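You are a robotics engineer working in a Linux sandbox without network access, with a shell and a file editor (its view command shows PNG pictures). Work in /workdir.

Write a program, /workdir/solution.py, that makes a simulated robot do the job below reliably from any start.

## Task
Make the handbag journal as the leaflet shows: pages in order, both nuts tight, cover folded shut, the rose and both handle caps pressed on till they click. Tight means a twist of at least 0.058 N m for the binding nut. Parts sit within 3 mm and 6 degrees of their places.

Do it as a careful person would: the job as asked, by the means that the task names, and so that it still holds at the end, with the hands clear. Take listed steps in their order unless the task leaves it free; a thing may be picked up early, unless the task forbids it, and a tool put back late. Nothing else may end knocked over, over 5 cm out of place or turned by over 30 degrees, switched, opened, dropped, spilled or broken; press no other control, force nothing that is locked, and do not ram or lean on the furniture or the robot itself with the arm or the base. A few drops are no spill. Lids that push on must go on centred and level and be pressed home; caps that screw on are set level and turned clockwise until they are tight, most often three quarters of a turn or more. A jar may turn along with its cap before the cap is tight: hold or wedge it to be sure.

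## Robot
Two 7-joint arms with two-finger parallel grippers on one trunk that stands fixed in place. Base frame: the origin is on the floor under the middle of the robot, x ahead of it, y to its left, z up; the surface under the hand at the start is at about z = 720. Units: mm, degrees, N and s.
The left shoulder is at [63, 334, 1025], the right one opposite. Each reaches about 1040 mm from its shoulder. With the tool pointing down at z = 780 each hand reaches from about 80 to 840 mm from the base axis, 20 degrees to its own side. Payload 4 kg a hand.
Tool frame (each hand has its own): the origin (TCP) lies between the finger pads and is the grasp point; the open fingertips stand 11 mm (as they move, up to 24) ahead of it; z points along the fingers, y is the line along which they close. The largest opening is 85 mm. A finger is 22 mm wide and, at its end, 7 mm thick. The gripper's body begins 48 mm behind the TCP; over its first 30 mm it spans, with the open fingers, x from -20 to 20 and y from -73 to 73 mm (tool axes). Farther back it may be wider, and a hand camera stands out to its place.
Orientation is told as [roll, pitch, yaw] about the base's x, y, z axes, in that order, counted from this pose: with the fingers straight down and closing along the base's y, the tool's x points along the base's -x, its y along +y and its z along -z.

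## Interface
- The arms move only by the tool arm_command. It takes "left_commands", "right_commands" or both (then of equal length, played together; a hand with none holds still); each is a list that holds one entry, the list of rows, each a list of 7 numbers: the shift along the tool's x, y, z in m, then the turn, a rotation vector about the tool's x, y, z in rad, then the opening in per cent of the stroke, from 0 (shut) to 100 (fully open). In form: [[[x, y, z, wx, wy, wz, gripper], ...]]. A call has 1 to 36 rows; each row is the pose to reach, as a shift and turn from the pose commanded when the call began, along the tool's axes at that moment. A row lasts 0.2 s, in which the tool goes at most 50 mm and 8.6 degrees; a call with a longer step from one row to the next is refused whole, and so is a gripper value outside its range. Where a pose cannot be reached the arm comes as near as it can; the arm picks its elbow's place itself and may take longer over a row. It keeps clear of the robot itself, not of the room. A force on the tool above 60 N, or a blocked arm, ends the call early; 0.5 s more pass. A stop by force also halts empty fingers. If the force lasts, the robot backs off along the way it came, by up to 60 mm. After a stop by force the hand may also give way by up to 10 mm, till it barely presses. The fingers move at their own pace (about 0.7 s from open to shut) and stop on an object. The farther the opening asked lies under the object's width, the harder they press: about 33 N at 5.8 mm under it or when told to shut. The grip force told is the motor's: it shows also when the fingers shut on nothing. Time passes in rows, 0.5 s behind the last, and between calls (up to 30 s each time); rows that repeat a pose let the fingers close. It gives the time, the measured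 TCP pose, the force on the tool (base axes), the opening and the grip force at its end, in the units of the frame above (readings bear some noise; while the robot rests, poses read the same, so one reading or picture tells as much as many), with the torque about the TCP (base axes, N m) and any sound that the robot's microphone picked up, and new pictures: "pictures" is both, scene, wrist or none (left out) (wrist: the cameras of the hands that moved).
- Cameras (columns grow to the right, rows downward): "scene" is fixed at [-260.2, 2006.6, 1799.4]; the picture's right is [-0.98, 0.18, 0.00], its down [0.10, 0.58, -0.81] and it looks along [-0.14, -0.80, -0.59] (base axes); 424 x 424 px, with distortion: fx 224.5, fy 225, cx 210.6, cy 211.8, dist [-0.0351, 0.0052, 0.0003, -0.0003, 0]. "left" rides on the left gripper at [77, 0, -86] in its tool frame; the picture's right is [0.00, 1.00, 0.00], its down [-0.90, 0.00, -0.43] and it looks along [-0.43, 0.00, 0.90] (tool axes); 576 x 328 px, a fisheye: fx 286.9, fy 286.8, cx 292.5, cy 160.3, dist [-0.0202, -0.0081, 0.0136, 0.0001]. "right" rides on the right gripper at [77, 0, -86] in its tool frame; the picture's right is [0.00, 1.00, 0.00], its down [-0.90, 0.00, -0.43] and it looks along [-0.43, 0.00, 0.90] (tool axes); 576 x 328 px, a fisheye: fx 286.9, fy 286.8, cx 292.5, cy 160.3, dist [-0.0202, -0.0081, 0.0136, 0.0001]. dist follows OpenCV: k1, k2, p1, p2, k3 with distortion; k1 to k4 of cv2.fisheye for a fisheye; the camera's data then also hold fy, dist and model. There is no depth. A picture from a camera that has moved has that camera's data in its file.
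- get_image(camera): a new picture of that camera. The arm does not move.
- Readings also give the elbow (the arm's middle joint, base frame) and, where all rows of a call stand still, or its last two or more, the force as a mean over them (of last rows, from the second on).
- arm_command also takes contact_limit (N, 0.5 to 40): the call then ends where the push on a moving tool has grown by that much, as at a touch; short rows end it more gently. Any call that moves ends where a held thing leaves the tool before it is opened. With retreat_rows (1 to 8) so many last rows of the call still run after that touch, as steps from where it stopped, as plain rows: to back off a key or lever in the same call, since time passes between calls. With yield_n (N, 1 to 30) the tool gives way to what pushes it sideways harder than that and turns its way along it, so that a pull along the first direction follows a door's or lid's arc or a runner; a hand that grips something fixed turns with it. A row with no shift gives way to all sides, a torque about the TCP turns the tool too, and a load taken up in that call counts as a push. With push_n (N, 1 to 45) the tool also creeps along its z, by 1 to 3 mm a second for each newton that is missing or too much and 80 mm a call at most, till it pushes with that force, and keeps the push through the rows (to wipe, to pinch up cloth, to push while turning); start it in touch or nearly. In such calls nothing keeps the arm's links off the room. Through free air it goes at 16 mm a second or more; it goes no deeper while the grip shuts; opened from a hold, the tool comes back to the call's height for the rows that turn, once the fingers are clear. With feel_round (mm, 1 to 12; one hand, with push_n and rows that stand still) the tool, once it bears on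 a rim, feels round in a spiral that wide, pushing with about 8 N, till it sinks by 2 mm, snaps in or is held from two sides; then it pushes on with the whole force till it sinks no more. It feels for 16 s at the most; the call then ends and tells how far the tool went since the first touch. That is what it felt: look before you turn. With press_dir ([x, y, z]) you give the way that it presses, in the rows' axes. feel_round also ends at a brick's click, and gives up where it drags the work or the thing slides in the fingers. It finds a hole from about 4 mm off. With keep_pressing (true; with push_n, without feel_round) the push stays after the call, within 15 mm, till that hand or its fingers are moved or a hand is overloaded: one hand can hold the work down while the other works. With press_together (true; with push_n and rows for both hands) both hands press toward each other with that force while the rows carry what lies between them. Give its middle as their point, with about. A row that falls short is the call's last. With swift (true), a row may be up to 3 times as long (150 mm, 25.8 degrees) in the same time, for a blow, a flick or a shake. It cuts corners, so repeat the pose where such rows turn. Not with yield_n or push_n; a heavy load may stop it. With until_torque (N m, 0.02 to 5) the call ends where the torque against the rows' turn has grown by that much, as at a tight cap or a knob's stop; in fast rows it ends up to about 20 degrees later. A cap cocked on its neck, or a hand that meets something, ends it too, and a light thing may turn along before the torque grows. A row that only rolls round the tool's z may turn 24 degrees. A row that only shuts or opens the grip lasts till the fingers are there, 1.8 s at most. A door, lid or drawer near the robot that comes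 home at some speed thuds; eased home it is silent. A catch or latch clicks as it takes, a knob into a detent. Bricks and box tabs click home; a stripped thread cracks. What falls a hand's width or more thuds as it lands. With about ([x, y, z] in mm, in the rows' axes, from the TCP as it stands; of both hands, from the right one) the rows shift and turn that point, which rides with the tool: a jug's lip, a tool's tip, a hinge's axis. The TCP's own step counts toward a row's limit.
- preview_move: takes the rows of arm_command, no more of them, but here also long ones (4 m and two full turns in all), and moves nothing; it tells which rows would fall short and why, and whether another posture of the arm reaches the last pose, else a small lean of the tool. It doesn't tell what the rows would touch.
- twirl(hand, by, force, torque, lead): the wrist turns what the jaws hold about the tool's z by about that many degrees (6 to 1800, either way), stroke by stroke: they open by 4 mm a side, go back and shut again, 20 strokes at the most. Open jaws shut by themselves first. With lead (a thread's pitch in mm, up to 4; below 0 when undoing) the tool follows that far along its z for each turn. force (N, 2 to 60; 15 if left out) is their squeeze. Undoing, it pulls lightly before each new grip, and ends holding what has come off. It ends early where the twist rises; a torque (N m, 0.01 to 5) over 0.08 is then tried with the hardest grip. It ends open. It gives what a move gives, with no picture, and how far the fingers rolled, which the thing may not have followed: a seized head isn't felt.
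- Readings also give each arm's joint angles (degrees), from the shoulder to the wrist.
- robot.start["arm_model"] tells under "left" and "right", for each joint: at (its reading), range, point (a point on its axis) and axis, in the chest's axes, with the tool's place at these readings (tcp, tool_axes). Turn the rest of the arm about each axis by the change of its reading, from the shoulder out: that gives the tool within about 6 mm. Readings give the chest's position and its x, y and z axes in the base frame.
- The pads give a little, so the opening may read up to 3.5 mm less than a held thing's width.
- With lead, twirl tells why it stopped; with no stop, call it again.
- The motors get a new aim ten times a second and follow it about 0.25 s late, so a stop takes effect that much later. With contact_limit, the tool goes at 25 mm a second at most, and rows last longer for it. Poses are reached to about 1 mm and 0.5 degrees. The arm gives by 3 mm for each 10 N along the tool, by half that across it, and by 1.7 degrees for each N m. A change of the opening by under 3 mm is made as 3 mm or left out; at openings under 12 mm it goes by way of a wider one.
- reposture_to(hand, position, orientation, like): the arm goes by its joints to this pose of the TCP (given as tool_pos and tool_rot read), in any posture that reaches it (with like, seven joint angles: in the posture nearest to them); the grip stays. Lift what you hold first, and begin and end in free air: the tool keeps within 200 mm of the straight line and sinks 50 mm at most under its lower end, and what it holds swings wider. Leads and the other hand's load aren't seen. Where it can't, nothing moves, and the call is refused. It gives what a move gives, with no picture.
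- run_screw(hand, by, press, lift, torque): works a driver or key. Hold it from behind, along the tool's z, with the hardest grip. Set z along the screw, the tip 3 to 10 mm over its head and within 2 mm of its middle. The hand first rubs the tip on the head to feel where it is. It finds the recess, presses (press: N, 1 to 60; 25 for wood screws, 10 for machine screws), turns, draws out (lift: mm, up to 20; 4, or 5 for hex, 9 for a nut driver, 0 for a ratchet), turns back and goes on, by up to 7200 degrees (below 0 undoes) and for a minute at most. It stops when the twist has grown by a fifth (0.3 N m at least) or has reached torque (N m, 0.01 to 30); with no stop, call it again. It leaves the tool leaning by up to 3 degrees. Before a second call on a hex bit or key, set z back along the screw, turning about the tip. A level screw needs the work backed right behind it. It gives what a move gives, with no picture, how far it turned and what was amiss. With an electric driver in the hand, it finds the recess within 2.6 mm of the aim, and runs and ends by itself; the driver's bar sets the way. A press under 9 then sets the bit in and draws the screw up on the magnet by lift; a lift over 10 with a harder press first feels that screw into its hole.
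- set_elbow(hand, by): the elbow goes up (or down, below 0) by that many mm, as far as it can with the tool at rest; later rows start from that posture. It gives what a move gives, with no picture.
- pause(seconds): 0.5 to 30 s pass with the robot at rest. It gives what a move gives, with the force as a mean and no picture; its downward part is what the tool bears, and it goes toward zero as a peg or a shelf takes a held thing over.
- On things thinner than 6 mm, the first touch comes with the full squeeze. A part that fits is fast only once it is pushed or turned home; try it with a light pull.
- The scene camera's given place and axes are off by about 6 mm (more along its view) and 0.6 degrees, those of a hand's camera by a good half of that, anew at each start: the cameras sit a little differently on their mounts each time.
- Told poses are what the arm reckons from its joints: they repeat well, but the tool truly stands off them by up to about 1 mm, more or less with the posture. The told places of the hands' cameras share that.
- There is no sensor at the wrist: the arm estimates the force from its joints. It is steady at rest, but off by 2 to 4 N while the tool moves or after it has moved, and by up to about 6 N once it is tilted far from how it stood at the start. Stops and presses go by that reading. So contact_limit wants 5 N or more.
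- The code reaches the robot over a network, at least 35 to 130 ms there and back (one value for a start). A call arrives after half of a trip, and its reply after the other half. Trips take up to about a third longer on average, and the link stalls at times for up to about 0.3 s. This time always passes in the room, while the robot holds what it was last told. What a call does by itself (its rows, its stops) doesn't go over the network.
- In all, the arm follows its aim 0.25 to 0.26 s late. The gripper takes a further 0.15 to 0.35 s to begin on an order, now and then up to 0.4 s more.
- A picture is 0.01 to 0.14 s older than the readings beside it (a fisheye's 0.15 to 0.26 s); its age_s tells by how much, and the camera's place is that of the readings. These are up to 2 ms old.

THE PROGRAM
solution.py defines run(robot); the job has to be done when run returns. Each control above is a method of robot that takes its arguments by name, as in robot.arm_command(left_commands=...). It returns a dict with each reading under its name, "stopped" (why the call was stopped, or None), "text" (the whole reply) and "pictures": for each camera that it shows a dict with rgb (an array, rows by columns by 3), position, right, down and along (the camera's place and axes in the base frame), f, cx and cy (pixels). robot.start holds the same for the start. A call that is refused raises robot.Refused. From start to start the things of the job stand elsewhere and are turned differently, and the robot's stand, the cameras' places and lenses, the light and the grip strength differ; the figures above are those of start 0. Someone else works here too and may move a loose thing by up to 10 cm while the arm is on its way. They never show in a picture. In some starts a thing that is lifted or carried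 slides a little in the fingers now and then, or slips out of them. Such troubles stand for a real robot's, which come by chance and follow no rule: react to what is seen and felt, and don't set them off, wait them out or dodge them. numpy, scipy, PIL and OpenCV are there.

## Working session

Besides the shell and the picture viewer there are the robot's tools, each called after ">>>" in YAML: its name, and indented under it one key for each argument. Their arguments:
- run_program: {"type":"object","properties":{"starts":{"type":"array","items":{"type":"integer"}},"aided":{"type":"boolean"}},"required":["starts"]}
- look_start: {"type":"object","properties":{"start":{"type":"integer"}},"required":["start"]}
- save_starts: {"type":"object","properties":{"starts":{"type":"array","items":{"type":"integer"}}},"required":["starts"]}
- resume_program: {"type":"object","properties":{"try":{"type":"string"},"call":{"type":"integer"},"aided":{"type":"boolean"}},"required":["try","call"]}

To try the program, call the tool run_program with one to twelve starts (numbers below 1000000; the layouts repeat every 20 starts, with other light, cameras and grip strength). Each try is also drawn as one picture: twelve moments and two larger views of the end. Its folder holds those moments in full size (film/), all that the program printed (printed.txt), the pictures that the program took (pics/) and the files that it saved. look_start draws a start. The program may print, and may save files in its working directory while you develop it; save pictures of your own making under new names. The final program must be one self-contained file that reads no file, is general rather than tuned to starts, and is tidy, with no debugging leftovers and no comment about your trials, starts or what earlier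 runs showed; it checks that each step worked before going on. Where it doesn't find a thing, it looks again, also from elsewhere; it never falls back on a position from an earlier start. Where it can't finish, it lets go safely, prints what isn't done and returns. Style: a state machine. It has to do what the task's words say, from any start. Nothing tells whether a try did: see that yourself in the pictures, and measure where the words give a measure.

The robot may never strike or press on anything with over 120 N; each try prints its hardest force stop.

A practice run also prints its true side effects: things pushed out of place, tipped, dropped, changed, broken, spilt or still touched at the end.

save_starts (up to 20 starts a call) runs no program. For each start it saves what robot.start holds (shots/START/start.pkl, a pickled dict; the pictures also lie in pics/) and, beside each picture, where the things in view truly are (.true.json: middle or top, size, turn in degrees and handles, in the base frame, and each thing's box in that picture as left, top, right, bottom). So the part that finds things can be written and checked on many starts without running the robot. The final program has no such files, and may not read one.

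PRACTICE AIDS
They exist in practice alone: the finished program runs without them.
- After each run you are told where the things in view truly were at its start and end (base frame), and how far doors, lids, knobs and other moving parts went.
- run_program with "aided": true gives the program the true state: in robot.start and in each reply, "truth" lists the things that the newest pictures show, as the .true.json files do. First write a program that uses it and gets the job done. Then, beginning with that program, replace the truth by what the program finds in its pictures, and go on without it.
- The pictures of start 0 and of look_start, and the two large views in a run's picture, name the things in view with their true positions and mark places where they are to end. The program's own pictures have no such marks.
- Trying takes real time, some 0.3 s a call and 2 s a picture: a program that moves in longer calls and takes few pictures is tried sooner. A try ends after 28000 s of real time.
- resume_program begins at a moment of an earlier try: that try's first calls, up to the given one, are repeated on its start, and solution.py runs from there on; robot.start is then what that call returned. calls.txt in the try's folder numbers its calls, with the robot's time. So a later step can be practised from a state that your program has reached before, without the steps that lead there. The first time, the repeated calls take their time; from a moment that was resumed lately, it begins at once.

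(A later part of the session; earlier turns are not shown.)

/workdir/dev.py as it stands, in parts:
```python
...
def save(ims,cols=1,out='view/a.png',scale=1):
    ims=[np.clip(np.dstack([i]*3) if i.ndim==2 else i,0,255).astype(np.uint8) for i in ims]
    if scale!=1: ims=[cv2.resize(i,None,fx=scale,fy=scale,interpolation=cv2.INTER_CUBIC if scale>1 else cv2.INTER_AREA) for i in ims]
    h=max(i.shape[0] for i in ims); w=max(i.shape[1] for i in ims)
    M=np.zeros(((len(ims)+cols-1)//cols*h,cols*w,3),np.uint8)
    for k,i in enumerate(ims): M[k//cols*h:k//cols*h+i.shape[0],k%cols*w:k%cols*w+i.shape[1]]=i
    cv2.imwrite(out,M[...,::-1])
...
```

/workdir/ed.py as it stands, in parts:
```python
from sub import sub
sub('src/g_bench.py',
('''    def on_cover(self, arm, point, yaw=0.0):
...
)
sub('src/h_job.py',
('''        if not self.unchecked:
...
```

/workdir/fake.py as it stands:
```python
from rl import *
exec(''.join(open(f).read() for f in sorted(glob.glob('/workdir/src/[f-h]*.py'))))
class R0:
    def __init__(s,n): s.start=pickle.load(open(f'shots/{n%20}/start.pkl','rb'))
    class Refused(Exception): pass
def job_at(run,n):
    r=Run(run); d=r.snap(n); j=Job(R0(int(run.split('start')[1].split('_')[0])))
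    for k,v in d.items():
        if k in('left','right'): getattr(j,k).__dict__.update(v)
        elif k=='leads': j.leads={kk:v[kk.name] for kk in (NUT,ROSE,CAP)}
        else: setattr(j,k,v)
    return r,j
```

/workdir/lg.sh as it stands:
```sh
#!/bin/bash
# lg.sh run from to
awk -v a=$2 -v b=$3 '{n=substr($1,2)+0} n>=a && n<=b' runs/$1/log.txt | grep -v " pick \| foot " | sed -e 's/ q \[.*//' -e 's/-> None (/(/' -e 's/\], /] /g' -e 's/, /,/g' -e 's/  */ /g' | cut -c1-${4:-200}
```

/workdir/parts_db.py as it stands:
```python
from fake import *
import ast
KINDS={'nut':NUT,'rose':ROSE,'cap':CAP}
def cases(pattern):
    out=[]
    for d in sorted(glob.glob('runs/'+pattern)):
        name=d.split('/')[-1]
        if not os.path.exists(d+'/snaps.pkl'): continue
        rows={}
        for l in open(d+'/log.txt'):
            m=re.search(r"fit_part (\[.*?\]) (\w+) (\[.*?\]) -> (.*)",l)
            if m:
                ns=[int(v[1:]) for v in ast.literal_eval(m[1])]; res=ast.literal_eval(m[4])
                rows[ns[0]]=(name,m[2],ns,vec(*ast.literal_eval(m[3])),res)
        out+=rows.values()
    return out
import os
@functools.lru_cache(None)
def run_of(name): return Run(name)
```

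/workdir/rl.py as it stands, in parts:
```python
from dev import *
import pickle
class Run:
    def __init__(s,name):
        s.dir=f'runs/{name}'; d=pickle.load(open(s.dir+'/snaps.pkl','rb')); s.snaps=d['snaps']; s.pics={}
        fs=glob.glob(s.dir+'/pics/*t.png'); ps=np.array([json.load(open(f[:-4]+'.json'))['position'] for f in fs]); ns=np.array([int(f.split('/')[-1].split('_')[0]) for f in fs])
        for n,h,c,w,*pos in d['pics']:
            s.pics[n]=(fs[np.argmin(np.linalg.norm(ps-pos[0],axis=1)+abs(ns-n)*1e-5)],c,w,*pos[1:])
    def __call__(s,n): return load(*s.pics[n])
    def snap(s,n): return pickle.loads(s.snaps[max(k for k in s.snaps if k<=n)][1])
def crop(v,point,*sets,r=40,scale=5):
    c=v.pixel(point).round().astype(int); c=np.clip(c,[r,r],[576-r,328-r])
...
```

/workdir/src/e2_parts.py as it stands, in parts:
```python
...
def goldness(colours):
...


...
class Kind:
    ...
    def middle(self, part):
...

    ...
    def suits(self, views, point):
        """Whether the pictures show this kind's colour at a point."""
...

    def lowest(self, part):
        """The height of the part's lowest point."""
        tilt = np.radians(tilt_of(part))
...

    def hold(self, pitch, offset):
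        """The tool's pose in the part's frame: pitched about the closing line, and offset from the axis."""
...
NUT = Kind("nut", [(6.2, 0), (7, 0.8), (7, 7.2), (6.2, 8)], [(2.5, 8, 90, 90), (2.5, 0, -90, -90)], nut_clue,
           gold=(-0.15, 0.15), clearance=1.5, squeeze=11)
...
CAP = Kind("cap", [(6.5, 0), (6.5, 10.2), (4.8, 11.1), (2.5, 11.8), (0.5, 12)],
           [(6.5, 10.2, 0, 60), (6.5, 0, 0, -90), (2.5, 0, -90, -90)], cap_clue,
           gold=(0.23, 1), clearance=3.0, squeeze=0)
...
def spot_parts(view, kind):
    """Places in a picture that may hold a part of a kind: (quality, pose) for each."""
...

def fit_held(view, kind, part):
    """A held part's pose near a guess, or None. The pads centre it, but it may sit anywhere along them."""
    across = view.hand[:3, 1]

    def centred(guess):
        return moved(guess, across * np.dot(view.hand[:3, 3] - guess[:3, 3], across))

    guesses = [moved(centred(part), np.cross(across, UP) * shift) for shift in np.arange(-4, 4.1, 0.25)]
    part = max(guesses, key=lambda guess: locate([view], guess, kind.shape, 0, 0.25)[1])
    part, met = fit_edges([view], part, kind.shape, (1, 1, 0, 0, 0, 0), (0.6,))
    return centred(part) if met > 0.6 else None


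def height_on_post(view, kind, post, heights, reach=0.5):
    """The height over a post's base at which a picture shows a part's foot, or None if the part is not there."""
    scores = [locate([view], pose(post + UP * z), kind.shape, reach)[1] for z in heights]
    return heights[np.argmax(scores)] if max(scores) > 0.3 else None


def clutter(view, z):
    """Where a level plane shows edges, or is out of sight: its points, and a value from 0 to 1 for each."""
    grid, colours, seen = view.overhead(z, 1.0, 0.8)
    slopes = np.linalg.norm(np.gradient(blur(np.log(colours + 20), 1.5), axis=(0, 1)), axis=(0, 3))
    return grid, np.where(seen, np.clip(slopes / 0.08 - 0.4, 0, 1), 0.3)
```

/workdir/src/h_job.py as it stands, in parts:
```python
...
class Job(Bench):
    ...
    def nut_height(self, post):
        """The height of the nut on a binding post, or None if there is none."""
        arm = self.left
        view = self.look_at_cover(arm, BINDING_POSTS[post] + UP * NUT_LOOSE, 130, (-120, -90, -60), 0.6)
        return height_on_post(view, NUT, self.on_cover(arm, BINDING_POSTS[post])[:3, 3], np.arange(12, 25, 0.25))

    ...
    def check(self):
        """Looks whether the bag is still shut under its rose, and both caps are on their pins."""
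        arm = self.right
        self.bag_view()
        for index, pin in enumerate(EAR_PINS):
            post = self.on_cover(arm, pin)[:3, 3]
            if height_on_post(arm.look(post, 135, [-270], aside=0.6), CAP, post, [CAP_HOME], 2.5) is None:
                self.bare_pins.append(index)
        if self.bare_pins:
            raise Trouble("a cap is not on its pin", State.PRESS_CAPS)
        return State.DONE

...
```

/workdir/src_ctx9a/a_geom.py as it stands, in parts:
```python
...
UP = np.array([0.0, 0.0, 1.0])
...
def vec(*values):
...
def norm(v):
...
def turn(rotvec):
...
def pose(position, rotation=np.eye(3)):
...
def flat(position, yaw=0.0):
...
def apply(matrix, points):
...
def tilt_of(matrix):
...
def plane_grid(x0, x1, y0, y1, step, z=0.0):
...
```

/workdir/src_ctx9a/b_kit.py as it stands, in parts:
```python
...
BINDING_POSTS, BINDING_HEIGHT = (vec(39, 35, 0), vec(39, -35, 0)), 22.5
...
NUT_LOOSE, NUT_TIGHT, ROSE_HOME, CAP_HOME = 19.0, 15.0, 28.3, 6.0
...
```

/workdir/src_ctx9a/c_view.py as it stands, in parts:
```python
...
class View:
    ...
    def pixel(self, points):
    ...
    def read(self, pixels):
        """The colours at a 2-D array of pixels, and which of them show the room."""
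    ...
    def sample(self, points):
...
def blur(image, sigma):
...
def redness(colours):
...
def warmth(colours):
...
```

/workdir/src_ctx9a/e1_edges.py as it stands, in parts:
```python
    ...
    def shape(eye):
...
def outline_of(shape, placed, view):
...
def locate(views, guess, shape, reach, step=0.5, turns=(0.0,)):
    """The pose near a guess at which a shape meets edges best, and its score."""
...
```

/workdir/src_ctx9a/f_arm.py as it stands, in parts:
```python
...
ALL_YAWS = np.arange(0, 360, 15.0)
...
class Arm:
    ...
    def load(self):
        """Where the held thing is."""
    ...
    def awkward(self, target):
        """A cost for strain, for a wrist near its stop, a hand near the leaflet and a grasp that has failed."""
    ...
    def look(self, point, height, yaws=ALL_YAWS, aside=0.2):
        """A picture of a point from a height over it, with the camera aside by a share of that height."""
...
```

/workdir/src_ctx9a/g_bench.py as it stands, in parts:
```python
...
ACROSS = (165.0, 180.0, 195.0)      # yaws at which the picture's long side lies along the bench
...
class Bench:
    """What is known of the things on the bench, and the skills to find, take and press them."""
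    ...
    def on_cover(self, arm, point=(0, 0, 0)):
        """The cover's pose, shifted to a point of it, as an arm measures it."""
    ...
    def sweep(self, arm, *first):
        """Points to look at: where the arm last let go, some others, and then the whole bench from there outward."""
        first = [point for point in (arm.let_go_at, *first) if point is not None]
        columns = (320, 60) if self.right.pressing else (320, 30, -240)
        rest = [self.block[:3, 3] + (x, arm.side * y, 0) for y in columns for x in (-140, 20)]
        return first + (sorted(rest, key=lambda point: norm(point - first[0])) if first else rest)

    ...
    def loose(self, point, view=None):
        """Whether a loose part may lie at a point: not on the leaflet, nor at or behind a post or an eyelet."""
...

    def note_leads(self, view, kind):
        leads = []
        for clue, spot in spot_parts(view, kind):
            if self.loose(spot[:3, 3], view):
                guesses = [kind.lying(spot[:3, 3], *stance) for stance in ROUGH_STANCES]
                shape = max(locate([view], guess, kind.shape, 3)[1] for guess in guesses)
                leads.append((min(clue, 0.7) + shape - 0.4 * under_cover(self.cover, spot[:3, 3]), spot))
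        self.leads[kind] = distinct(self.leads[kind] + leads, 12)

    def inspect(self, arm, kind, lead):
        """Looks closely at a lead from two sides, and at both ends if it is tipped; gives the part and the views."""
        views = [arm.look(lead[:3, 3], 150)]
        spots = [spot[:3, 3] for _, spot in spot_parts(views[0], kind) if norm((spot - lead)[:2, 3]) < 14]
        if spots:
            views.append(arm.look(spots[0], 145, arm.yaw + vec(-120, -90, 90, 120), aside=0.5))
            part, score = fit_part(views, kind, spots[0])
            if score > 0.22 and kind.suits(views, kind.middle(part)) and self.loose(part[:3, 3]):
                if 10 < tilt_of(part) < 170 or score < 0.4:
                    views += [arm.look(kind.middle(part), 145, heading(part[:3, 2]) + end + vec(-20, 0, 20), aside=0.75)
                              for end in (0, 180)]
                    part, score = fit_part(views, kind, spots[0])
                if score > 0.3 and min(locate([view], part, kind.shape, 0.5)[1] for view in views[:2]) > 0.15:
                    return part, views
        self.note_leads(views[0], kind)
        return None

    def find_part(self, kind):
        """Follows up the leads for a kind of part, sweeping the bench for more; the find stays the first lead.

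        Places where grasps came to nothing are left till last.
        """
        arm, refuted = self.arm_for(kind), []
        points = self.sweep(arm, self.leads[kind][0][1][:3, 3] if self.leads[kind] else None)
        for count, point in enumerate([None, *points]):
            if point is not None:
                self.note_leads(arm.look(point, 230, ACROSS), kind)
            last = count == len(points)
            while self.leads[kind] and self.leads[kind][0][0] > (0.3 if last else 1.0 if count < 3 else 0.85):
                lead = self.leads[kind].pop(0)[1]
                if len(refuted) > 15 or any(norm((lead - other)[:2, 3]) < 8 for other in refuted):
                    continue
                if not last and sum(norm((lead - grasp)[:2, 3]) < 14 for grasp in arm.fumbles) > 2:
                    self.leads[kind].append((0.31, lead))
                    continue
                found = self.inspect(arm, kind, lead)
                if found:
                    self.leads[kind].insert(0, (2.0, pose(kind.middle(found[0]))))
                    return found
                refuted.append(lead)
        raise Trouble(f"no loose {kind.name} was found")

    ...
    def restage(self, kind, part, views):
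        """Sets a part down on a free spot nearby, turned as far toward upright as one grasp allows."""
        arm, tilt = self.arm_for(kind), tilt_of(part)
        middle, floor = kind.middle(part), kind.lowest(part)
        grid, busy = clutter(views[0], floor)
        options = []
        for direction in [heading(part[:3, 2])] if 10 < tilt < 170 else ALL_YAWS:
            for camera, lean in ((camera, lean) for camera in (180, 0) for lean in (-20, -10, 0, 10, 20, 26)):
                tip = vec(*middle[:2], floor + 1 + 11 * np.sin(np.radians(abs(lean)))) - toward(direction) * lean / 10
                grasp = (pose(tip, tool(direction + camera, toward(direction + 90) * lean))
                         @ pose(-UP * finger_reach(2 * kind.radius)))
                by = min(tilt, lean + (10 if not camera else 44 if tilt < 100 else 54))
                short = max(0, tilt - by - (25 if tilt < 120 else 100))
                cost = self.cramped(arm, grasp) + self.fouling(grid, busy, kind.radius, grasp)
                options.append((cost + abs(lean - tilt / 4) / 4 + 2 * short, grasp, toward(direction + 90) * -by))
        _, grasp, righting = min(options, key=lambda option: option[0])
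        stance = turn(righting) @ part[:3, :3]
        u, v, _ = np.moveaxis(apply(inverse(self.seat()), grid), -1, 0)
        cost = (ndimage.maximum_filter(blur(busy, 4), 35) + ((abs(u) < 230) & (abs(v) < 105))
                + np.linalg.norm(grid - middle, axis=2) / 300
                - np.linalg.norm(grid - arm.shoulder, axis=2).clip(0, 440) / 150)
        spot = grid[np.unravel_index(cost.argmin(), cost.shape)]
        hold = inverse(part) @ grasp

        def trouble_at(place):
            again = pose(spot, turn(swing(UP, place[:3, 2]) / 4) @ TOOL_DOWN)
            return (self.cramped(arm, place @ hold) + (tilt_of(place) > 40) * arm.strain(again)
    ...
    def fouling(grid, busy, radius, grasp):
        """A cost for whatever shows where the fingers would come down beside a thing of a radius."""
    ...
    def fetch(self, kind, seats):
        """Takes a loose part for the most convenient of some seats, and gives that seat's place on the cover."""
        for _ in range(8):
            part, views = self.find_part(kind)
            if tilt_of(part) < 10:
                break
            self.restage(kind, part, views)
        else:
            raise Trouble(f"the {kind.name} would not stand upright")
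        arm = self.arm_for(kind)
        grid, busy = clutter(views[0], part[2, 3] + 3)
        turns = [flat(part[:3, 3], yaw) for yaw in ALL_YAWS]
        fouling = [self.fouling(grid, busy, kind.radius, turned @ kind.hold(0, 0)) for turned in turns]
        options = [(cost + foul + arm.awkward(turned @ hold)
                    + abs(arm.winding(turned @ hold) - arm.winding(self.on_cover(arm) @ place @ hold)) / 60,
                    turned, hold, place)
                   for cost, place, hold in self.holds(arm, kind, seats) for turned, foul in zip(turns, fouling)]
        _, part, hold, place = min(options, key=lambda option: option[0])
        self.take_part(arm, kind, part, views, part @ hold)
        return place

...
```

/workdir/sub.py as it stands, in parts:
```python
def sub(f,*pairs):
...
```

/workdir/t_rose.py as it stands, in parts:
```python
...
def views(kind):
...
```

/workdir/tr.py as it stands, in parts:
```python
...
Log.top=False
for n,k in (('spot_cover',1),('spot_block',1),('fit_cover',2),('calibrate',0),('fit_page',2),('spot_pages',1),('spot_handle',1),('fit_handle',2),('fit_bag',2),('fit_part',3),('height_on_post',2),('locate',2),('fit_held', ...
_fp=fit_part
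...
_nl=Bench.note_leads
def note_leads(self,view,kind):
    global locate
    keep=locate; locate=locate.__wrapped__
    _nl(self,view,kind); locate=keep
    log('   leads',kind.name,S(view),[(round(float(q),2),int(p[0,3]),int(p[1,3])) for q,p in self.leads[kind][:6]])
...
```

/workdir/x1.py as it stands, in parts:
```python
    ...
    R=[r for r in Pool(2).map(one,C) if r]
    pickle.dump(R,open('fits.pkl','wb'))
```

```bash
cd /workdir
cat > x2.py <<'E'
from parts_db import *
R=pickle.load(open('fits.pkl','rb')); ims=[]; k=0
def sides(vs,K,part):
    out=[]
    for v in vs:
        row=[]
        for q in range(4):
            def sh(eye): return K.shape(eye)[:40][q*10:q*10+10]
            row.append(locate([v],part,sh,0.5)[1])
        out.append(row)
    return np.array(out)
def inside(vs,K,part):
    out=[]
    for v in vs:
        o=v.pixel(apply(part,outline_of(K.shape,part,v)[:40,0])); c=o.mean(0)
        pts=c+(o-c)[None]*np.array([.25,.45,.6,.75])[:,None,None]
        col,seen=v.read(pts); g=goldness(col)
        out.append(((g>K.gold[0])&(g<K.gold[1])).mean())
    return np.array(out)
rows=[]
for name,kind,ns,part,sc in R:
    if sc<0.27: continue
    r=run_of(name); K=KINDS[kind]; vs=[r(n) for n in ns]
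    S=sides(vs,K,part); I=inside(vs,K,part)
    rows.append((kind,np.median(S.min(1)),name[2:].replace('_start','/'),ns[0],len(ns),round(sc,2),round(tilt_of(part)),I.round(2),K.suits(vs,K.middle(part)),crop(vs[0],K.middle(part),ol(vs[0],K.shape,part),r=25,scale=2)))
rows.sort(key=lambda r:r[:2])
for k,r in enumerate(rows):
    if r[1]<0.36 or r[6] not in(0,180): print(len(ims),r[0],round(r[1],2),*r[2:-1]); ims.append(r[-1])
save(ims,10)
E
python x2.py
```

```text
0 cap -0.11 2/207 540 2 0.3 99 [0.47 0.  ] False
1 cap 0.32 2/211 481 4 0.36 89 [1.   0.74 0.69 0.74] True
2 cap 0.33 2/206 456 2 0.42 0 [0.94 1.  ] True
3 cap 0.36 8/49 366 4 0.35 87 [1.   0.97 0.83 1.  ] True
4 nut -0.15 8/44 358 4 0.27 93 [1.   1.   1.   0.85] True
5 nut -0.14 8/45 471 4 0.28 97 [1.   1.   0.64 1.  ] True
6 nut -0.13 8/45 157 4 0.28 73 [0.96 0.91 0.67 0.99] True
7 nut -0.11 8/43 99 4 0.28 92 [0.99 1.   1.   0.86] True
8 nut -0.1 8/43 175 4 0.28 97 [1.   1.   1.   0.81] True
9 nut -0.05 8/43 452 4 0.28 95 [0.89 1.   1.   1.  ] True
10 nut -0.05 8/44 232 4 0.31 96 [1.   1.   1.   0.85] True
11 nut -0.04 8/44 497 4 0.3 95 [1.   1.   1.   0.88] True
12 nut -0.03 8/44 370 4 0.28 86 [1.   1.   1.   0.98] True
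13 nut -0.03 2/206 148 2 0.35 95 [1. 0.] False
14 nut -0.02 8/43 226 4 0.28 95 [0.95 1.   0.08 1.  ] True
15 nut -0.0 8/44 346 4 0.29 63 [1.   0.92 0.72 1.  ] True
16 nut 0.0 2/209 163 2 0.27 95 [0.96 0.05] False
17 nut 0.01 2/204 149 4 0.29 91 [0.98 0.99 0.78 1.  ] True
18 nut 0.01 8/45 149 4 0.28 16 [0.95 0.87 0.95 0.89] True
19 nut 0.04 8/44 328 4 0.43 91 [0.11 0.08 0.05 0.12] False
20 nut 0.05 8/45 309 4 0.28 93 [1.   1.   0.81 1.  ] True
21 nut 0.06 8/43 157 4 0.29 24 [0.88 0.91 0.94 1.  ] True
22 nut 0.06 2/205 160 4 0.42 84 [1.   1.   1.   0.86] True
23 nut 0.09 2/201 191 4 0.31 85 [1.   1.   1.   0.84] True
24 nut 0.09 8/44 308 4 0.28 104 [1. 1. 1. 1.] True
25 nut 0.1 2/202 225 4 0.28 85 [1. 1. 1. 1.] True
26 nut 0.1 8/45 381 2 0.29 82 [0. 0.] False
27 nut 0.11 2/203 307 2 0.4 93 [0.   0.69] False
28 nut 0.12 2/201 215 4 0.31 91 [1.   1.   1.   0.79] True
29 nut 0.13 8/43 111 4 0.39 66 [0.18 0.   0.   0.  ] False
30 nut 0.14 8/44 177 4 0.31 65 [1. 1. 1. 1.] True
31 nut 0.14 2/201 203 4 0.31 92 [1.  1.  1.  0.8] True
32 nut 0.15 8/44 340 2 0.45 88 [0.02 0.  ] False
33 nut 0.15 8/43 169 2 0.46 92 [0.01 0.09] False
34 nut 0.16 8/43 127 2 0.46 91 [0. 0.] False
35 nut 0.18 2/209 169 2 0.33 86 [0. 0.] False
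36 nut 0.21 8/45 181 2 0.45 0 [1.   0.92] True
37 nut 0.21 8/43 55 2 0.46 0 [1. 1.] True
38 nut 0.24 2/211 182 2 0.5 0 [1. 1.] True
39 nut 0.25 8/45 36 2 0.42 0 [1. 1.] True
40 nut 0.26 8/45 79 2 0.48 0 [1. 1.] True
41 nut 0.28 8/45 58 2 0.47 0 [1. 1.] True
42 nut 0.29 8/44 155 4 0.37 91 [1. 1. 1. 1.] True
43 nut 0.3 2/210 169 2 0.5 2 [1. 1.] True
44 nut 0.3 2/200 178 2 0.46 0 [1. 1.] True
45 nut 0.31 2/200 151 2 0.48 0 [1. 1.] True
46 nut 0.31 2/206 123 2 0.5 0 [1. 1.] True
47 nut 0.31 8/44 75 2 0.48 0 [1. 1.] True
48 nut 0.34 2/204 186 2 0.47 0 [1. 1.] True
49 nut 0.34 2/208 123 2 0.47 0 [1. 1.] True
50 nut 0.36 2/211 207 2 0.52 0 [1. 1.] True
51 rose 0.45 8/47 222 4 0.45 86 [1. 1. 1. 1.] True
52 rose 0.49 8/58 258 4 0.46 86 [1. 1. 1. 1.] True
```

View /workdir/view/a.png

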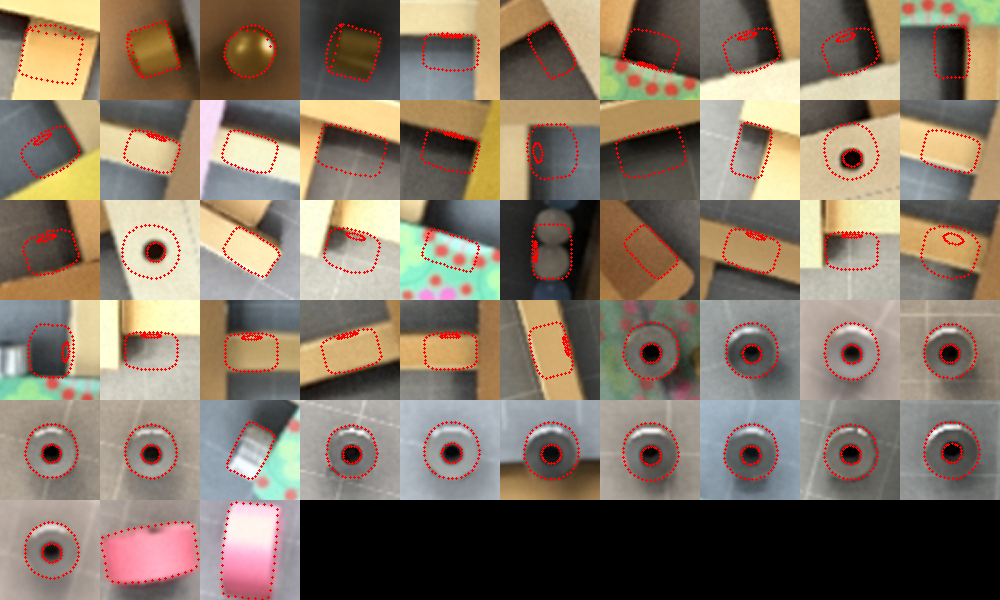

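```bash
cd /workdir && python - <<'E'
from sub import sub
sub('src/e2_parts.py',
('''def fit_held(view, kind, part):''','''def weakest_side(views, kind, part):
    """How well the worst quarter of a part's silhouette meets edges; a mere corner of something lacks one."""
    return np.median([min(locate([view], part, lambda eye: kind.shape(eye)[k:k + 10], 0.5)[1] for k in (0, 10, 20, 30))
                      for view in views])


def fit_held(view, kind, part):'''),
('''def height_on_post(view, kind, post, heights, reach=0.5):
    """The height over a post's base at which a picture shows a part's foot, or None if the part is not there."""
    scores = [locate([view], pose(post + UP * z), kind.shape, reach)[1] for z in heights]
    return heights[np.argmax(scores)] if max(scores) > 0.3 else None
''','''def nut_on_post(view, post):
    """The height over a post's base at which a picture shows a nut's foot, or None if it shows no nut."""
    score, height = max((locate([view], pose(post + UP * z), NUT.shape, 0.5)[1], z) for z in np.arange(12, 25, 0.25))
    return height if score > 0.3 else None


def cap_on_pin(view, pin):
    """Whether a slanting picture shows a cap's dome over a pin's base."""
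    def dome(eye):
        outline = CAP.shape(eye)
        return outline[outline[:, 0, 2] > 10]

    return locate([view], pose(pin + UP * CAP_HOME), dome, 2)[1] > 0.26
'''))
sub('src/h_job.py',
('''        return height_on_post(view, NUT, self.on_cover(arm, BINDING_POSTS[post])[:3, 3], np.arange(12, 25, 0.25))''',
 '''        return nut_on_post(view, self.on_cover(arm, BINDING_POSTS[post])[:3, 3])'''),
('''            post = self.on_cover(arm, pin)[:3, 3]
            if height_on_post(arm.look(post, 135, [-270], aside=0.6), CAP, post, [CAP_HOME], 2.5) is None:
''','''            base = self.on_cover(arm, pin)[:3, 3]
            if not any(cap_on_pin(arm.look(base, 135, [yaw], aside=0.6), base) for yaw in (-270, -250, -290)):
'''))
sub('src/g_bench.py',
('''for y in columns for x in (-140, 20)]''','''for y in columns for x in (-140, 45)]'''),
('''    def note_leads(self, view, kind):
        leads = []
        for clue, spot in spot_parts(view, kind):
            if self.loose(spot[:3, 3], view):''','''    def note_leads(self, arm, view, kind):
        leads = []
        for clue, spot in spot_parts(view, kind):
            if self.loose(spot[:3, 3], view) and norm(spot[:3, 3] - arm.shoulder) < 900:'''),
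('''                if score > 0.3 and min(locate([view], part, kind.shape, 0.5)[1] for view in views[:2]) > 0.15:
                    return part, views
        self.note_leads(views[0], kind)''','''                if score + weakest_side(views, kind, part) > 0.54:
                    return part, views
        self.note_leads(arm, views[0], kind)'''),
('''        Places where grasps came to nothing are left till last.''','''        Weak leads, and places where grasps came to nothing, are left till last.'''),
('''        points = self.sweep(arm, self.leads[kind][0][1][:3, 3] if self.leads[kind] else None)
''','''        points = self.sweep(arm)
'''),
('''                self.note_leads(arm.look(point, 230, ACROSS), kind)''','''                self.note_leads(arm, arm.look(point, 230, ACROSS), kind)'''),
('''(0.3 if last else 1.0 if count < 3 else 0.85)''','''(0.3 if last else 1.1 if count < 2 else 0.95)'''))
sub('tr.py',("('height_on_post',2)","('nut_on_post',1),('cap_on_pin',1),('weakest_side',1)"),
("def note_leads(self,view,kind):","def note_leads(self,arm,view,kind):"),("_nl(self,view,kind)","_nl(self,arm,view,kind)"))
E
./lg.sh 032_start207 415 535 190
```

```text
[416 892s] locate ['V416'] ([291.6,-308.4,725.4] -165.0,0.0) -> [([291.6,-308.4,725.4] -165.0,0.0),0.5]
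[416 892s] fit_edges ['V416','V410','V413'] -> [([291.6,-308.4,725.5] -165.0,0.0),0.94]
[418 895s] right touch ([292.6,-308.1,767.1] 15.0,168.0) ([292.6,-308.1,752.4] 15.0,168.0) -> False ([292.2,-308.4,751.8] 14.9,167.6) w 28.8 F [0.9,-0.7,1.8]
[420 897s] right grip 0 ([292.4,-308.4,753.3] 14.9,167.7) w 12.8 F [0.3,-0.9,1.2]
[422 904s] fit_held V422 cap ([574.1,-106.8,783.5] -13.2,0.1) -> ([573.8,-106.5,783.5] -13.2,0.1)
[422 904s] fit_bag V422 ([504.9,-74.8,733.9] 92.2,0.0) -> ([504.6,-75.3,733.9] 92.5,0.0)
[424 907s] right touch ([573.5,-106.2,778.7] 167.4,167.7) ([573.5,-106.2,767.2] 167.4,167.7) -> False ([573.8,-107.1,769.0] 167.7,167.7) w 12.8 F [-0.3,-0.6,3.0]
[425 910s] right push 12 ([574.0,-106.6,768.8] 167.7,167.6) w 12.8 F [-3.1,-2.1,11.7]
[426 912s] ! arm_command heard: snap
[426 912s] right push 19 ([574.1,-106.5,766.5] 167.7,167.4) w 12.8 F [-4.6,-3.7,19.0]
[427 914s] right push 3 ([574.2,-106.5,766.6] 167.7,167.5) w 12.8 F [2.4,-1.0,2.5]
[428 916s] right grip 18.8 ([573.5,-104.9,766.5] 167.8,167.4) w 18.8 F [0.4,0.3,5.0]
[429 916s] == PRESS_CAPS real 3003
[431 923s] leads cap V431 [(1.01,249,-67),(0.58,257,-87)]
[436 931s] fit_part ['V433','V436'] cap [249.36,-67.19,732.0] -> [([250.4,-67.2,719.9] 0.0,0.0),0.53]
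[436 931s] locate ['V433'] ([250.4,-67.2,719.9] 0.0,0.0) -> [([250.9,-67.2,719.9] 0.0,0.0),0.58]
[436 931s] locate ['V436'] ([250.4,-67.2,719.9] 0.0,0.0) -> [([250.4,-66.7,719.9] 0.0,0.0),0.51]
[439 938s] locate ['V439'] ([250.4,-67.2,719.9] -165.0,0.0) -> [([253.2,-66.7,719.9] -165.0,0.0),0.06]
[439 938s] XX Trouble the cap is not where it was
[440 939s] right grip 34.4 ([246.1,-67.7,779.1] 14.8,179.8) w 34.4 F [0.1,0.2,1.1]
[441 940s] == PRESS_CAPS real 3024
[443 944s] leads cap V443 [(1.0,242,-127),(0.58,257,-87),(0.3,237,-48)]
[449 953s] fit_part ['V446','V449'] cap [237.06,-132.78,732.0] -> [([238.1,-133.1,718.8] 0.0,0.0),0.58]
[449 953s] locate ['V446'] ([238.1,-133.1,718.8] 0.0,0.0) -> [([238.1,-133.1,718.8] 0.0,0.0),0.62]
[449 953s] locate ['V449'] ([238.1,-133.1,718.8] 0.0,0.0) -> [([238.1,-133.1,718.8] 0.0,0.0),0.54]
[452 961s] locate ['V452'] ([238.1,-133.1,718.8] 0.0,0.0) -> [([238.6,-132.6,718.8] 0.0,0.0),0.55]
[452 961s] fit_edges ['V452','V446','V449'] -> [([238.2,-133.0,719.3] 0.0,0.0),0.92]
[454 965s] right touch ([242.2,-133.0,760.5] 180.0,180.0) ([242.2,-133.0,745.8] 180.0,180.0) -> False ([242.5,-133.7,746.1] 179.9,179.8) w 28.8 F [0.2,-1.5,1.7]
[456 967s] right grip 0 ([242.8,-133.6,746.5] -179.6,179.8) w 12.8 F [-0.2,-1.5,2.1]
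[458 970s] ! arm_command stopped in row 9 (right hand): the held thing left the tool; the commanded pose is now the measured one
[458 970s] XX Trouble the right arm stopped: stopped in row 9 (right hand): the held thing left the tool; the commanded pose is now the measured one
[459 972s] right grip 6.0 ([314.1,-125.8,807.4] 120.4,179.8) w 6.0 F [-2.5,-1.2,1.1]
[460 973s] == PRESS_CAPS real 3054
[462 976s] leads cap V462 [(1.31,293,-123),(0.58,257,-87),(0.39,354,-246),(0.3,237,-48)]
[468 985s] fit_part ['V465','V468'] cap [296.15,-125.68,732.0] -> [([297.1,-124.4,724.8] 0.0,0.0),0.49]
[468 985s] locate ['V465'] ([297.1,-124.4,724.8] 0.0,0.0) -> [([297.6,-124.4,724.8] 0.0,0.0),0.52]
[468 985s] locate ['V468'] ([297.1,-124.4,724.8] 0.0,0.0) -> [([297.1,-124.4,724.8] 0.0,0.0),0.48]
[471 990s] locate ['V471'] ([297.1,-124.4,724.8] -135.0,0.0) -> [([297.1,-124.9,724.8] -135.0,0.0),0.47]
[471 990s] fit_edges ['V471','V465','V468'] -> [([297.2,-124.6,725.0] -135.0,0.0),0.94]
[474 995s] right touch ([294.3,-127.4,766.3] 45.0,180.0) ([294.3,-127.4,751.5] 45.0,180.0) -> True ([293.9,-127.7,756.8] 44.8,179.6) w 28.8 F [-0.6,-0.7,-1.1]
[474 995s] XX Trouble the fingers met something before they were round the part
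[475 996s] right grip 34.8 ([294.1,-127.6,756.8] 44.8,179.7) w 34.8 F [0.4,-0.9,0.0]
[476 998s] == PRESS_CAPS real 3085
[482 1007s] fit_part ['V479','V482'] cap [295.65,-125.17,732.0] -> [([297.1,-124.5,725.8] 0.0,0.0),0.55]
[482 1007s] locate ['V479'] ([297.1,-124.5,725.8] 0.0,0.0) -> [([297.1,-124.5,725.8] 0.0,0.0),0.55]
[482 1007s] locate ['V482'] ([297.1,-124.5,725.8] 0.0,0.0) -> [([297.1,-124.5,725.8] 0.0,0.0),0.55]
[485 1014s] locate ['V485'] ([297.1,-124.5,725.8] -105.0,0.0) -> [([297.6,-124.0,725.8] -105.0,0.0),0.46]
[485 1014s] fit_edges ['V485','V479','V482'] -> [([297.3,-124.4,725.3] -105.0,0.0),0.85]
[488 1018s] right touch ([296.2,-128.3,766.6] 75.0,180.0) ([296.2,-128.3,751.8] 75.0,180.0) -> True ([296.5,-128.3,756.8] 74.9,179.8) w 28.8 F [0.8,-0.2,0.9]
[488 1018s] XX Trouble the fingers met something before they were round the part
[489 1019s] right grip 34.8 ([296.4,-128.7,756.8] 75.2,179.9) w 34.8 F [-0.5,0.4,1.5]
[490 1021s] == PRESS_CAPS real 3110
[496 1030s] fit_part ['V493','V496'] cap [295.84,-124.95,732.0] -> [([297.0,-124.6,724.7] 0.0,0.0),0.49]
[496 1030s] locate ['V493'] ([297.0,-124.6,724.7] 0.0,0.0) -> [([297.5,-124.6,724.7] 0.0,0.0),0.53]
[496 1030s] locate ['V496'] ([297.0,-124.6,724.7] 0.0,0.0) -> [([297.0,-124.6,724.7] 0.0,0.0),0.49]
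[499 1037s] locate ['V499'] ([297.0,-124.6,724.7] -135.0,0.0) -> [([296.8,-124.6,724.7] -135.0,0.0),0.51]
[499 1037s] fit_edges ['V499','V493','V496'] -> [([297.0,-124.6,724.8] -135.0,0.0),0.93]
[502 1041s] right touch ([301.2,-120.4,766.0] 45.0,168.0) ([301.2,-120.4,751.3] 45.0,168.0) -> True ([301.6,-119.8,758.8] 45.1,168.5) w 28.8 F [0.7,0.1,0.6]
[502 1041s] XX Trouble the fingers met something before they were round the part
[503 1042s] right grip 34.8 ([301.3,-119.9,758.6] 45.0,168.1) w 34.8 F [0.7,-0.6,0.6]
[504 1044s] == PRESS_CAPS real 3132
[506 1046s] leads cap V506 [(1.25,295,-125),(0.58,257,-87),(0.39,354,-246),(0.3,237,-48)]
[507 1048s] leads cap V507 [(1.23,294,-125),(0.58,257,-87),(0.51,347,-63),(0.39,354,-246),(0.3,237,-48)]
[508 1050s] leads cap V508 [(1.23,294,-125),(0.58,257,-87),(0.51,347,-63),(0.39,354,-246),(0.3,237,-48)]
[509 1052s] leads cap V509 [(1.22,297,-124),(0.58,257,-87),(0.51,347,-63),(0.39,354,-246),(0.3,237,-48)]
[510 1055s] leads cap V510 [(1.17,297,-125),(0.58,257,-87),(0.51,347,-63),(0.39,354,-246),(0.3,237,-48)]
[511 1059s] leads cap V511 [(0.58,257,-87),(0.51,347,-63),(0.39,354,-246),(0.31,297,-125),(0.3,237,-48),(0.28,264,338)]
[512 1063s] leads cap V512 [(1.05,301,-128),(0.58,257,-87),(0.51,347,-63),(0.39,354,-246),(0.3,237,-48),(0.28,264,338)]
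[513 1067s] leads cap V513 [(0.58,257,-87),(0.51,347,-63),(0.39,354,-246),(0.34,360,337),(0.31,301,-128),(0.3,237,-48)]
[515 1071s] leads cap V515 [(1.16,296,-126),(0.51,347,-63),(0.39,354,-246),(0.34,360,337),(0.3,237,-48),(0.28,264,338)]
[521 1079s] fit_part ['V518','V521'] cap [295.37,-125.37,732.0] -> [([297.0,-124.8,725.4] 0.0,0.0),0.51]
[521 1079s] locate ['V518'] ([297.0,-124.8,725.4] 0.0,0.0) -> [([297.0,-124.8,725.4] 0.0,0.0),0.5]
[521 1079s] locate ['V521'] ([297.0,-124.8,725.4] 0.0,0.0) -> [([297.0,-124.8,725.4] 0.0,0.0),0.51]
[524 1089s] locate ['V524'] ([297.0,-124.8,725.4] -105.0,0.0) -> [([297.5,-124.3,725.4] -105.0,0.0),0.46]
[524 1089s] fit_edges ['V524','V518','V521'] -> [([297.2,-124.7,725.0] -105.0,0.0),0.87]
[527 1093s] right touch ([298.8,-118.9,766.3] 75.0,168.0) ([298.8,-118.9,751.6] 75.0,168.0) -> True ([299.3,-118.4,758.5] 74.9,167.9) w 29.2 F [0.2,-0.1,1.0]
[527 1093s] XX Trouble the fingers met something before they were round the part
[528 1094s] right grip 35.2 ([299.3,-118.5,758.5] 74.9,167.9) w 35.2 F [0.2,-0.1,1.0]
[529 1096s] == PRESS_CAPS real 3174
[531 1100s] leads cap V531 [(1.22,295,-124),(0.51,347,-63),(0.39,354,-246),(0.34,360,337),(0.3,237,-48),(0.28,264,338)]
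[532 1101s] leads cap V532 [(1.18,294,-125),(0.51,347,-63),(0.39,354,-246),(0.34,360,337),(0.3,237,-48),(0.28,264,338)]
[533 1103s] leads cap V533 [(1.21,294,-125),(0.51,347,-63),(0.39,354,-246),(0.34,360,337),(0.3,237,-48),(0.28,264,338)]
[534 1105s] leads cap V534 [(1.11,296,-124),(0.51,347,-63),(0.39,354,-246),(0.34,360,337),(0.3,237,-48),(0.28,264,338)]
[535 1108s] leads cap V535 [(1.21,297,-129),(0.51,347,-63),(0.39,354,-246),(0.34,360,337),(0.3,237,-48),(0.28,264,338)]
```

```bash
cd /workdir && ./lg.sh 032_start207 536 585 190 | grep -v "locate\|leads"; cat > x1.py <<'E'
from rl import *
r=Run('032_start207')
save([r(n).rgb for n in (465,471,499,524)],2)
E
python x1.py
```

```text
[543 1129s] fit_part ['V540','V543'] cap [349.36,-57.86,732.0] -> [([344.5,-58.0,758.6] -2.9,99.0),0.3]
[549 1139s] fit_part ['V546','V549'] cap [295.69,-124.49,732.0] -> [([296.8,-124.7,724.4] 0.0,0.0),0.51]
[552 1146s] fit_edges ['V552','V546','V549'] -> [([296.8,-124.7,724.4] -165.0,0.0),0.93]
[554 1149s] right touch ([293.0,-125.8,765.7] 15.0,180.0) ([293.0,-125.8,751.0] 15.0,180.0) -> False ([293.5,-125.8,750.8] 15.1,179.9) w 28.4 F [-0.5,-0.3,0.9]
[556 1151s] right grip 0 ([293.3,-125.7,752.3] 15.1,179.9) w 12.8 F [-0.9,-0.7,1.4]
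[558 1154s] fit_held V558 cap ([438.4,-112.8,784.4] -162.8,0.1) -> ([438.2,-112.9,784.4] -162.8,0.1)
[558 1154s] fit_bag V558 ([504.6,-75.3,733.9] 92.5,0.0) -> ([506.0,-75.3,733.9] 91.8,0.0)
[561 1159s] right touch ([435.8,-112.3,778.8] 16.9,179.9) ([435.8,-112.3,767.3] 16.9,179.9) -> True ([436.0,-112.5,768.5] 16.8,179.9) w 12.8 F [-0.3,-1.3,3.0]
[562 1162s] right push 12 ([436.1,-112.4,768.3] 16.8,179.8) w 12.8 F [-2.1,-2.4,11.5]
[563 1164s] right push 19 ([436.1,-111.9,767.9] 16.8,179.7) w 12.8 F [-3.5,-4.1,19.6]
[564 1167s] right push 25 ([436.6,-111.7,767.1] 16.8,179.5) w 12.8 F [-3.1,-3.7,25.7]
[565 1169s] right push 3 ([435.9,-111.9,767.4] 16.8,179.8) w 12.8 F [1.7,-0.8,2.3]
[566 1170s] right grip 18.8 ([436.1,-111.9,767.1] 16.8,179.7) w 18.8 F [1.5,-0.8,2.9]
[573 1178s] right touch ([435.2,-112.5,784.0] 16.8,180.0) ([435.2,-112.5,770.0] 16.8,180.0) -> True ([436.0,-112.9,777.6] 16.7,180.0) w 0.0 F [-0.8,-0.9,2.8]
[574 1181s] ! arm_command heard: snap
[574 1181s] right push 22 ([436.6,-112.5,776.1] 16.7,179.7) w 0.0 F [-3.0,-2.3,22.1]
[575 1183s] right push 3 ([435.3,-112.8,776.4] 16.7,179.6) w 0.0 F [0.4,0.3,1.1]
[576 1184s] == PRESS_CAPS real 3292
[576 1184s] == CHECK real 3292
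[578 1188s] fit_bag V578 ([506.0,-75.3,733.9] 91.8,0.0) -> ([506.8,-73.8,733.9] 92.2,0.0)
[580 1195s] height_on_post V580 cap -> 6.0
[583 1199s] height_on_post V583 cap -> 6.0
[584 1200s] right grip 91.2 ([576.1,-109.4,782.6] -90.1,179.8) w 85.2 F [0.6,-0.4,-0.3]
```

View /workdir/view/a.png

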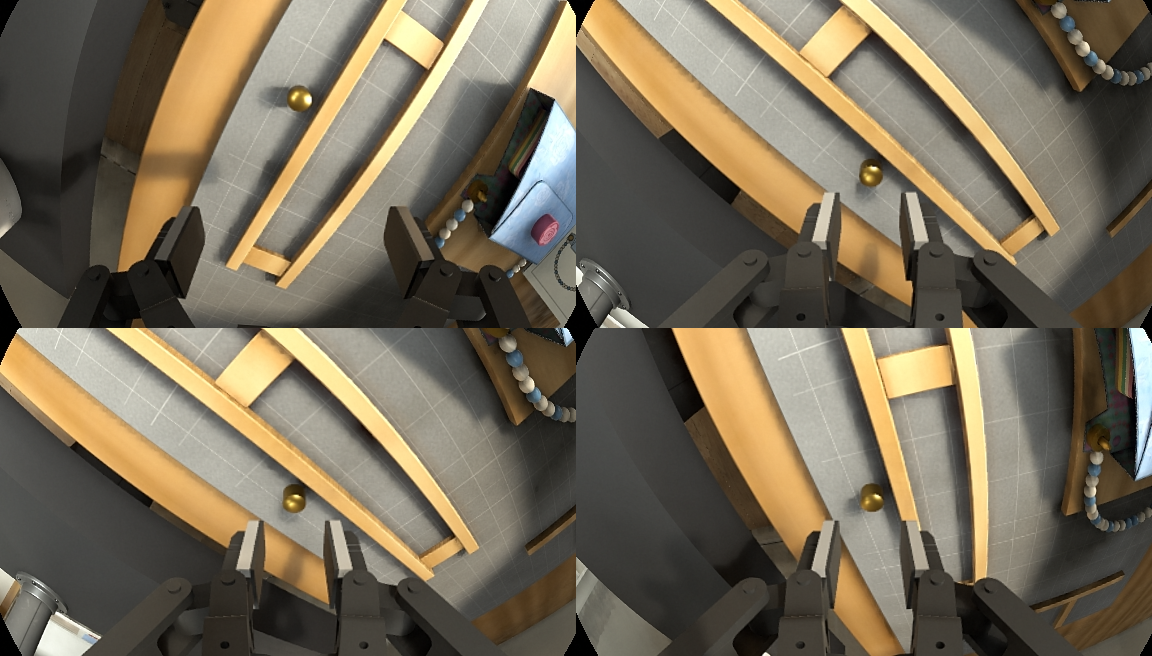

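```bash
cd /workdir && cat > x1.py <<'E'
from fake import *
r=Run('032_start207'); ims=[]
for n,n2 in ((465,468),(479,482)):
    part=pose((297.1,-124.4,725))
    grid,busy=clutter(r(n),728)
    print([(int(y),round(Bench.fouling(grid,busy,CAP.radius,flat(part[:3,3],y)@CAP.hold(0,0)))) for y in ALL_YAWS[:12]])
    i,j=np.unravel_index(np.linalg.norm(grid[...,:2]-part[:2,3],axis=2).argmin(),busy.shape); s=np.s_[i-40:i+40,j-40:j+40]
    ims+=[r(n).sample(grid[s])[0],busy[s]*255,r(n2).sample(grid[s])[0]]
save(ims,3,scale=4)
E
python x1.py
```

```text
[(0, 63), (15, 64), (30, 55), (45, 51), (60, 53), (75, 54), (90, 64), (105, 65), (120, 70), (135, 73), (150, 74), (165, 75)]
[(0, 77), (15, 68), (30, 59), (45, 54), (60, 53), (75, 55), (90, 62), (105, 66), (120, 69), (135, 76), (150, 77), (165, 79)]
```

View /workdir/view/a.png

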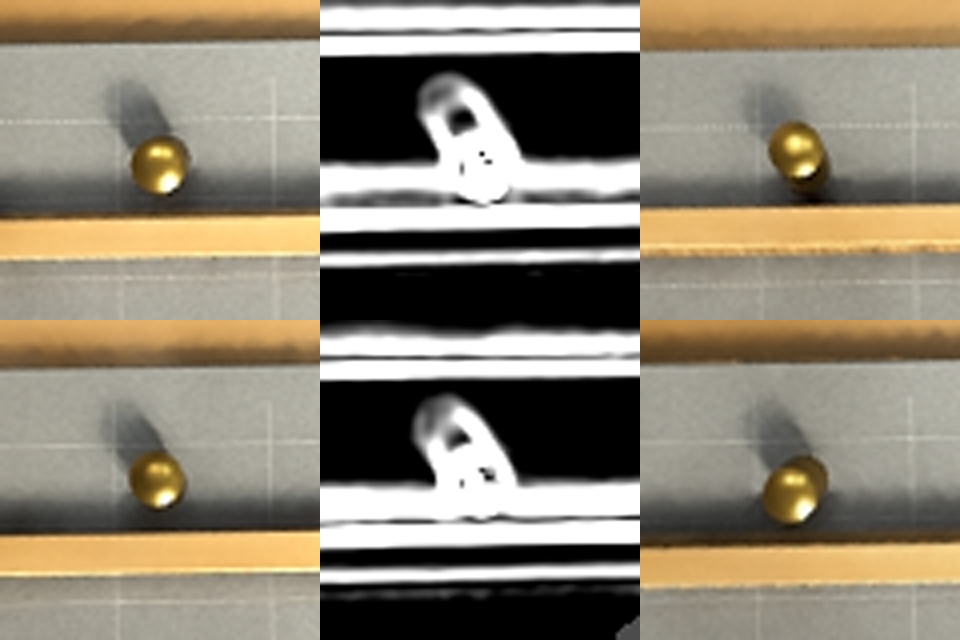

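```bash
cd /workdir && python - <<'E'
from sub import sub
sub('src/e2_parts.py',
('''    return grid, np.where(seen, np.clip(slopes / 0.08 - 0.4, 0, 1), 0.3)
''','''    return grid, np.where(seen, np.clip(slopes / 0.08 - 0.4, 0, 1), 0.3)


def obstacles(view, point):
    """The clutter round a point. Edges may be shadows, so a hue unlike that of the ground there counts for more."""
    grid, busy = clutter(view, point[2])
    distance = np.linalg.norm(grid - point, axis=2)
    colours = blur(view.sample(grid)[0], 1)
    hues = np.dstack([warmth(colours), redness(colours)])
    unlike = np.linalg.norm(hues - np.median(hues[(distance > 9) & (distance < 22)], 0), axis=2)
    return grid[distance < 45], (0.3 * busy + np.clip(unlike / 0.08 - 0.4, 0, 1))[distance < 45]
'''))
sub('src/g_bench.py',
('''        grid, busy = clutter(views[0], floor)
        options = []''','''        around = obstacles(views[0], vec(*middle[:2], floor + 5))
        options = []'''),
('''self.fouling(grid, busy, kind.radius, grasp)
                options''','''self.fouling(*around, kind.radius, grasp)
                options'''),
('''        stance = turn(righting) @ part[:3, :3]
''','''        stance = turn(righting) @ part[:3, :3]
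        grid, busy = clutter(views[0], floor)
'''),
('''        grid, busy = clutter(views[0], part[2, 3] + 3)
        turns = [flat(part[:3, 3], yaw) for yaw in ALL_YAWS]
        fouling = [self.fouling(grid, busy, kind.radius, turned @ kind.hold(0, 0)) for turned in turns]
        options = [(cost + foul + arm.awkward(turned @ hold)
''','''        around = obstacles(views[0], apply(part, UP * 5))
        turns = [flat(part[:3, 3], yaw) for yaw in ALL_YAWS]
        options = [(cost + self.fouling(*around, kind.radius, turned @ hold) + arm.awkward(turned @ hold)
'''),
('''for turned, foul in zip(turns, fouling)]''','''for turned in turns]'''))
E
cat > x1.py <<'E'
from parts_db import *
ims=[]
R=[x for x in pickle.load(open('fits.pkl','rb')) if x[4]>0.34 and run_of(x[0]) and KINDS[x[1]].suits([run_of(x[0])(x[2][0])],KINDS[x[1]].middle(x[3]))]
for name,kind,ns,part,sc in R:
    K=KINDS[kind]; v=run_of(name)(ns[0]); p=vec(*K.middle(part)[:2],K.lowest(part)+5)
    g,b=obstacles(v,p); f=[round(Bench.fouling(g,b,K.radius,flat(p,y)@K.hold(0,0))) for y in ALL_YAWS[:12]]
    if max(f)<12: continue
    print(len(ims)//2,name,kind,ns[0],f)
    G=plane_grid(-45,45,-45,45,1)+p; im=np.zeros(G.shape[:2]); ij=np.round(g[:,:2]-p[:2]+45).astype(int).clip(0,89); im[ij[:,0],ij[:,1]]=b*200
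    ims+=[v.sample(G)[0],im]
save(ims,10,scale=1.3)
E
python x1.py
```

```text
0 028_start44 nut 75 [1, 3, 9, 19, 25, 23, 22, 17, 6, 2, 1, 1]
1 028_start44 nut 155 [34, 38, 45, 46, 54, 57, 54, 55, 52, 44, 35, 31]
2 028_start45 nut 36 [21, 19, 13, 8, 4, 3, 3, 3, 5, 9, 14, 19]
3 028_start45 nut 181 [65, 64, 61, 60, 61, 60, 63, 66, 69, 76, 70, 62]
4 028_start45 nut 345 [73, 73, 74, 65, 60, 55, 49, 54, 55, 55, 65, 63]
5 028_start46 rose 126 [1, 0, 0, 3, 10, 16, 21, 20, 16, 10, 6, 4]
6 028_start46 rose 200 [1, 0, 0, 5, 13, 22, 30, 26, 18, 11, 4, 2]
7 028_start49 cap 286 [57, 53, 42, 33, 20, 8, 4, 8, 18, 28, 42, 53]
8 032_start200 nut 151 [77, 77, 74, 83, 82, 81, 81, 83, 85, 85, 79, 77]
9 032_start200 cap 491 [36, 36, 46, 63, 78, 85, 87, 87, 83, 72, 54, 39]
10 032_start201 rose 657 [38, 40, 60, 79, 83, 84, 84, 84, 84, 79, 57, 39]
11 032_start201 rose 670 [37, 39, 59, 80, 86, 87, 86, 86, 85, 77, 58, 38]
12 032_start202 cap 606 [3, 4, 7, 13, 17, 23, 26, 20, 13, 8, 4, 3]
13 032_start203 cap 576 [0, 0, 2, 7, 12, 17, 22, 17, 12, 6, 1, 0]
14 032_start204 nut 186 [27, 24, 19, 14, 8, 5, 4, 6, 10, 16, 20, 26]
15 032_start204 cap 482 [75, 75, 75, 71, 60, 58, 57, 59, 61, 72, 76, 75]
16 032_start205 nut 160 [63, 48, 30, 13, 10, 23, 36, 53, 71, 81, 84, 80]
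17 032_start205 cap 504 [44, 40, 50, 66, 77, 82, 83, 85, 83, 71, 55, 44]
18 032_start206 nut 148 [86, 88, 84, 72, 58, 50, 42, 36, 32, 42, 56, 75]
19 032_start206 cap 420 [5, 15, 26, 35, 49, 59, 59, 60, 52, 40, 28, 17]
20 032_start207 cap 433 [16, 25, 39, 56, 73, 82, 82, 80, 71, 55, 38, 24]
21 032_start207 cap 465 [25, 35, 45, 54, 68, 76, 83, 81, 74, 64, 52, 40]
22 032_start207 cap 493 [28, 35, 44, 54, 68, 78, 83, 81, 75, 62, 51, 39]
23 032_start207 cap 518 [32, 38, 47, 59, 71, 79, 85, 86, 81, 69, 57, 44]
24 032_start207 cap 546 [33, 36, 46, 55, 67, 76, 81, 81, 75, 63, 54, 41]
25 032_start208 cap 387 [15, 11, 7, 3, 1, 1, 2, 4, 5, 8, 11, 13]
26 032_start209 nut 123 [25, 31, 44, 63, 78, 85, 89, 87, 81, 63, 46, 32]
27 032_start209 cap 490 [56, 52, 40, 27, 17, 6, 3, 8, 19, 31, 43, 54]
28 032_start209 cap 523 [3, 4, 14, 25, 36, 45, 49, 45, 35, 23, 15, 4]
29 032_start210 cap 453 [56, 51, 54, 69, 76, 78, 79, 80, 82, 76, 63, 55]
30 032_start211 cap 481 [33, 38, 47, 57, 70, 78, 84, 82, 76, 67, 54, 42]
```

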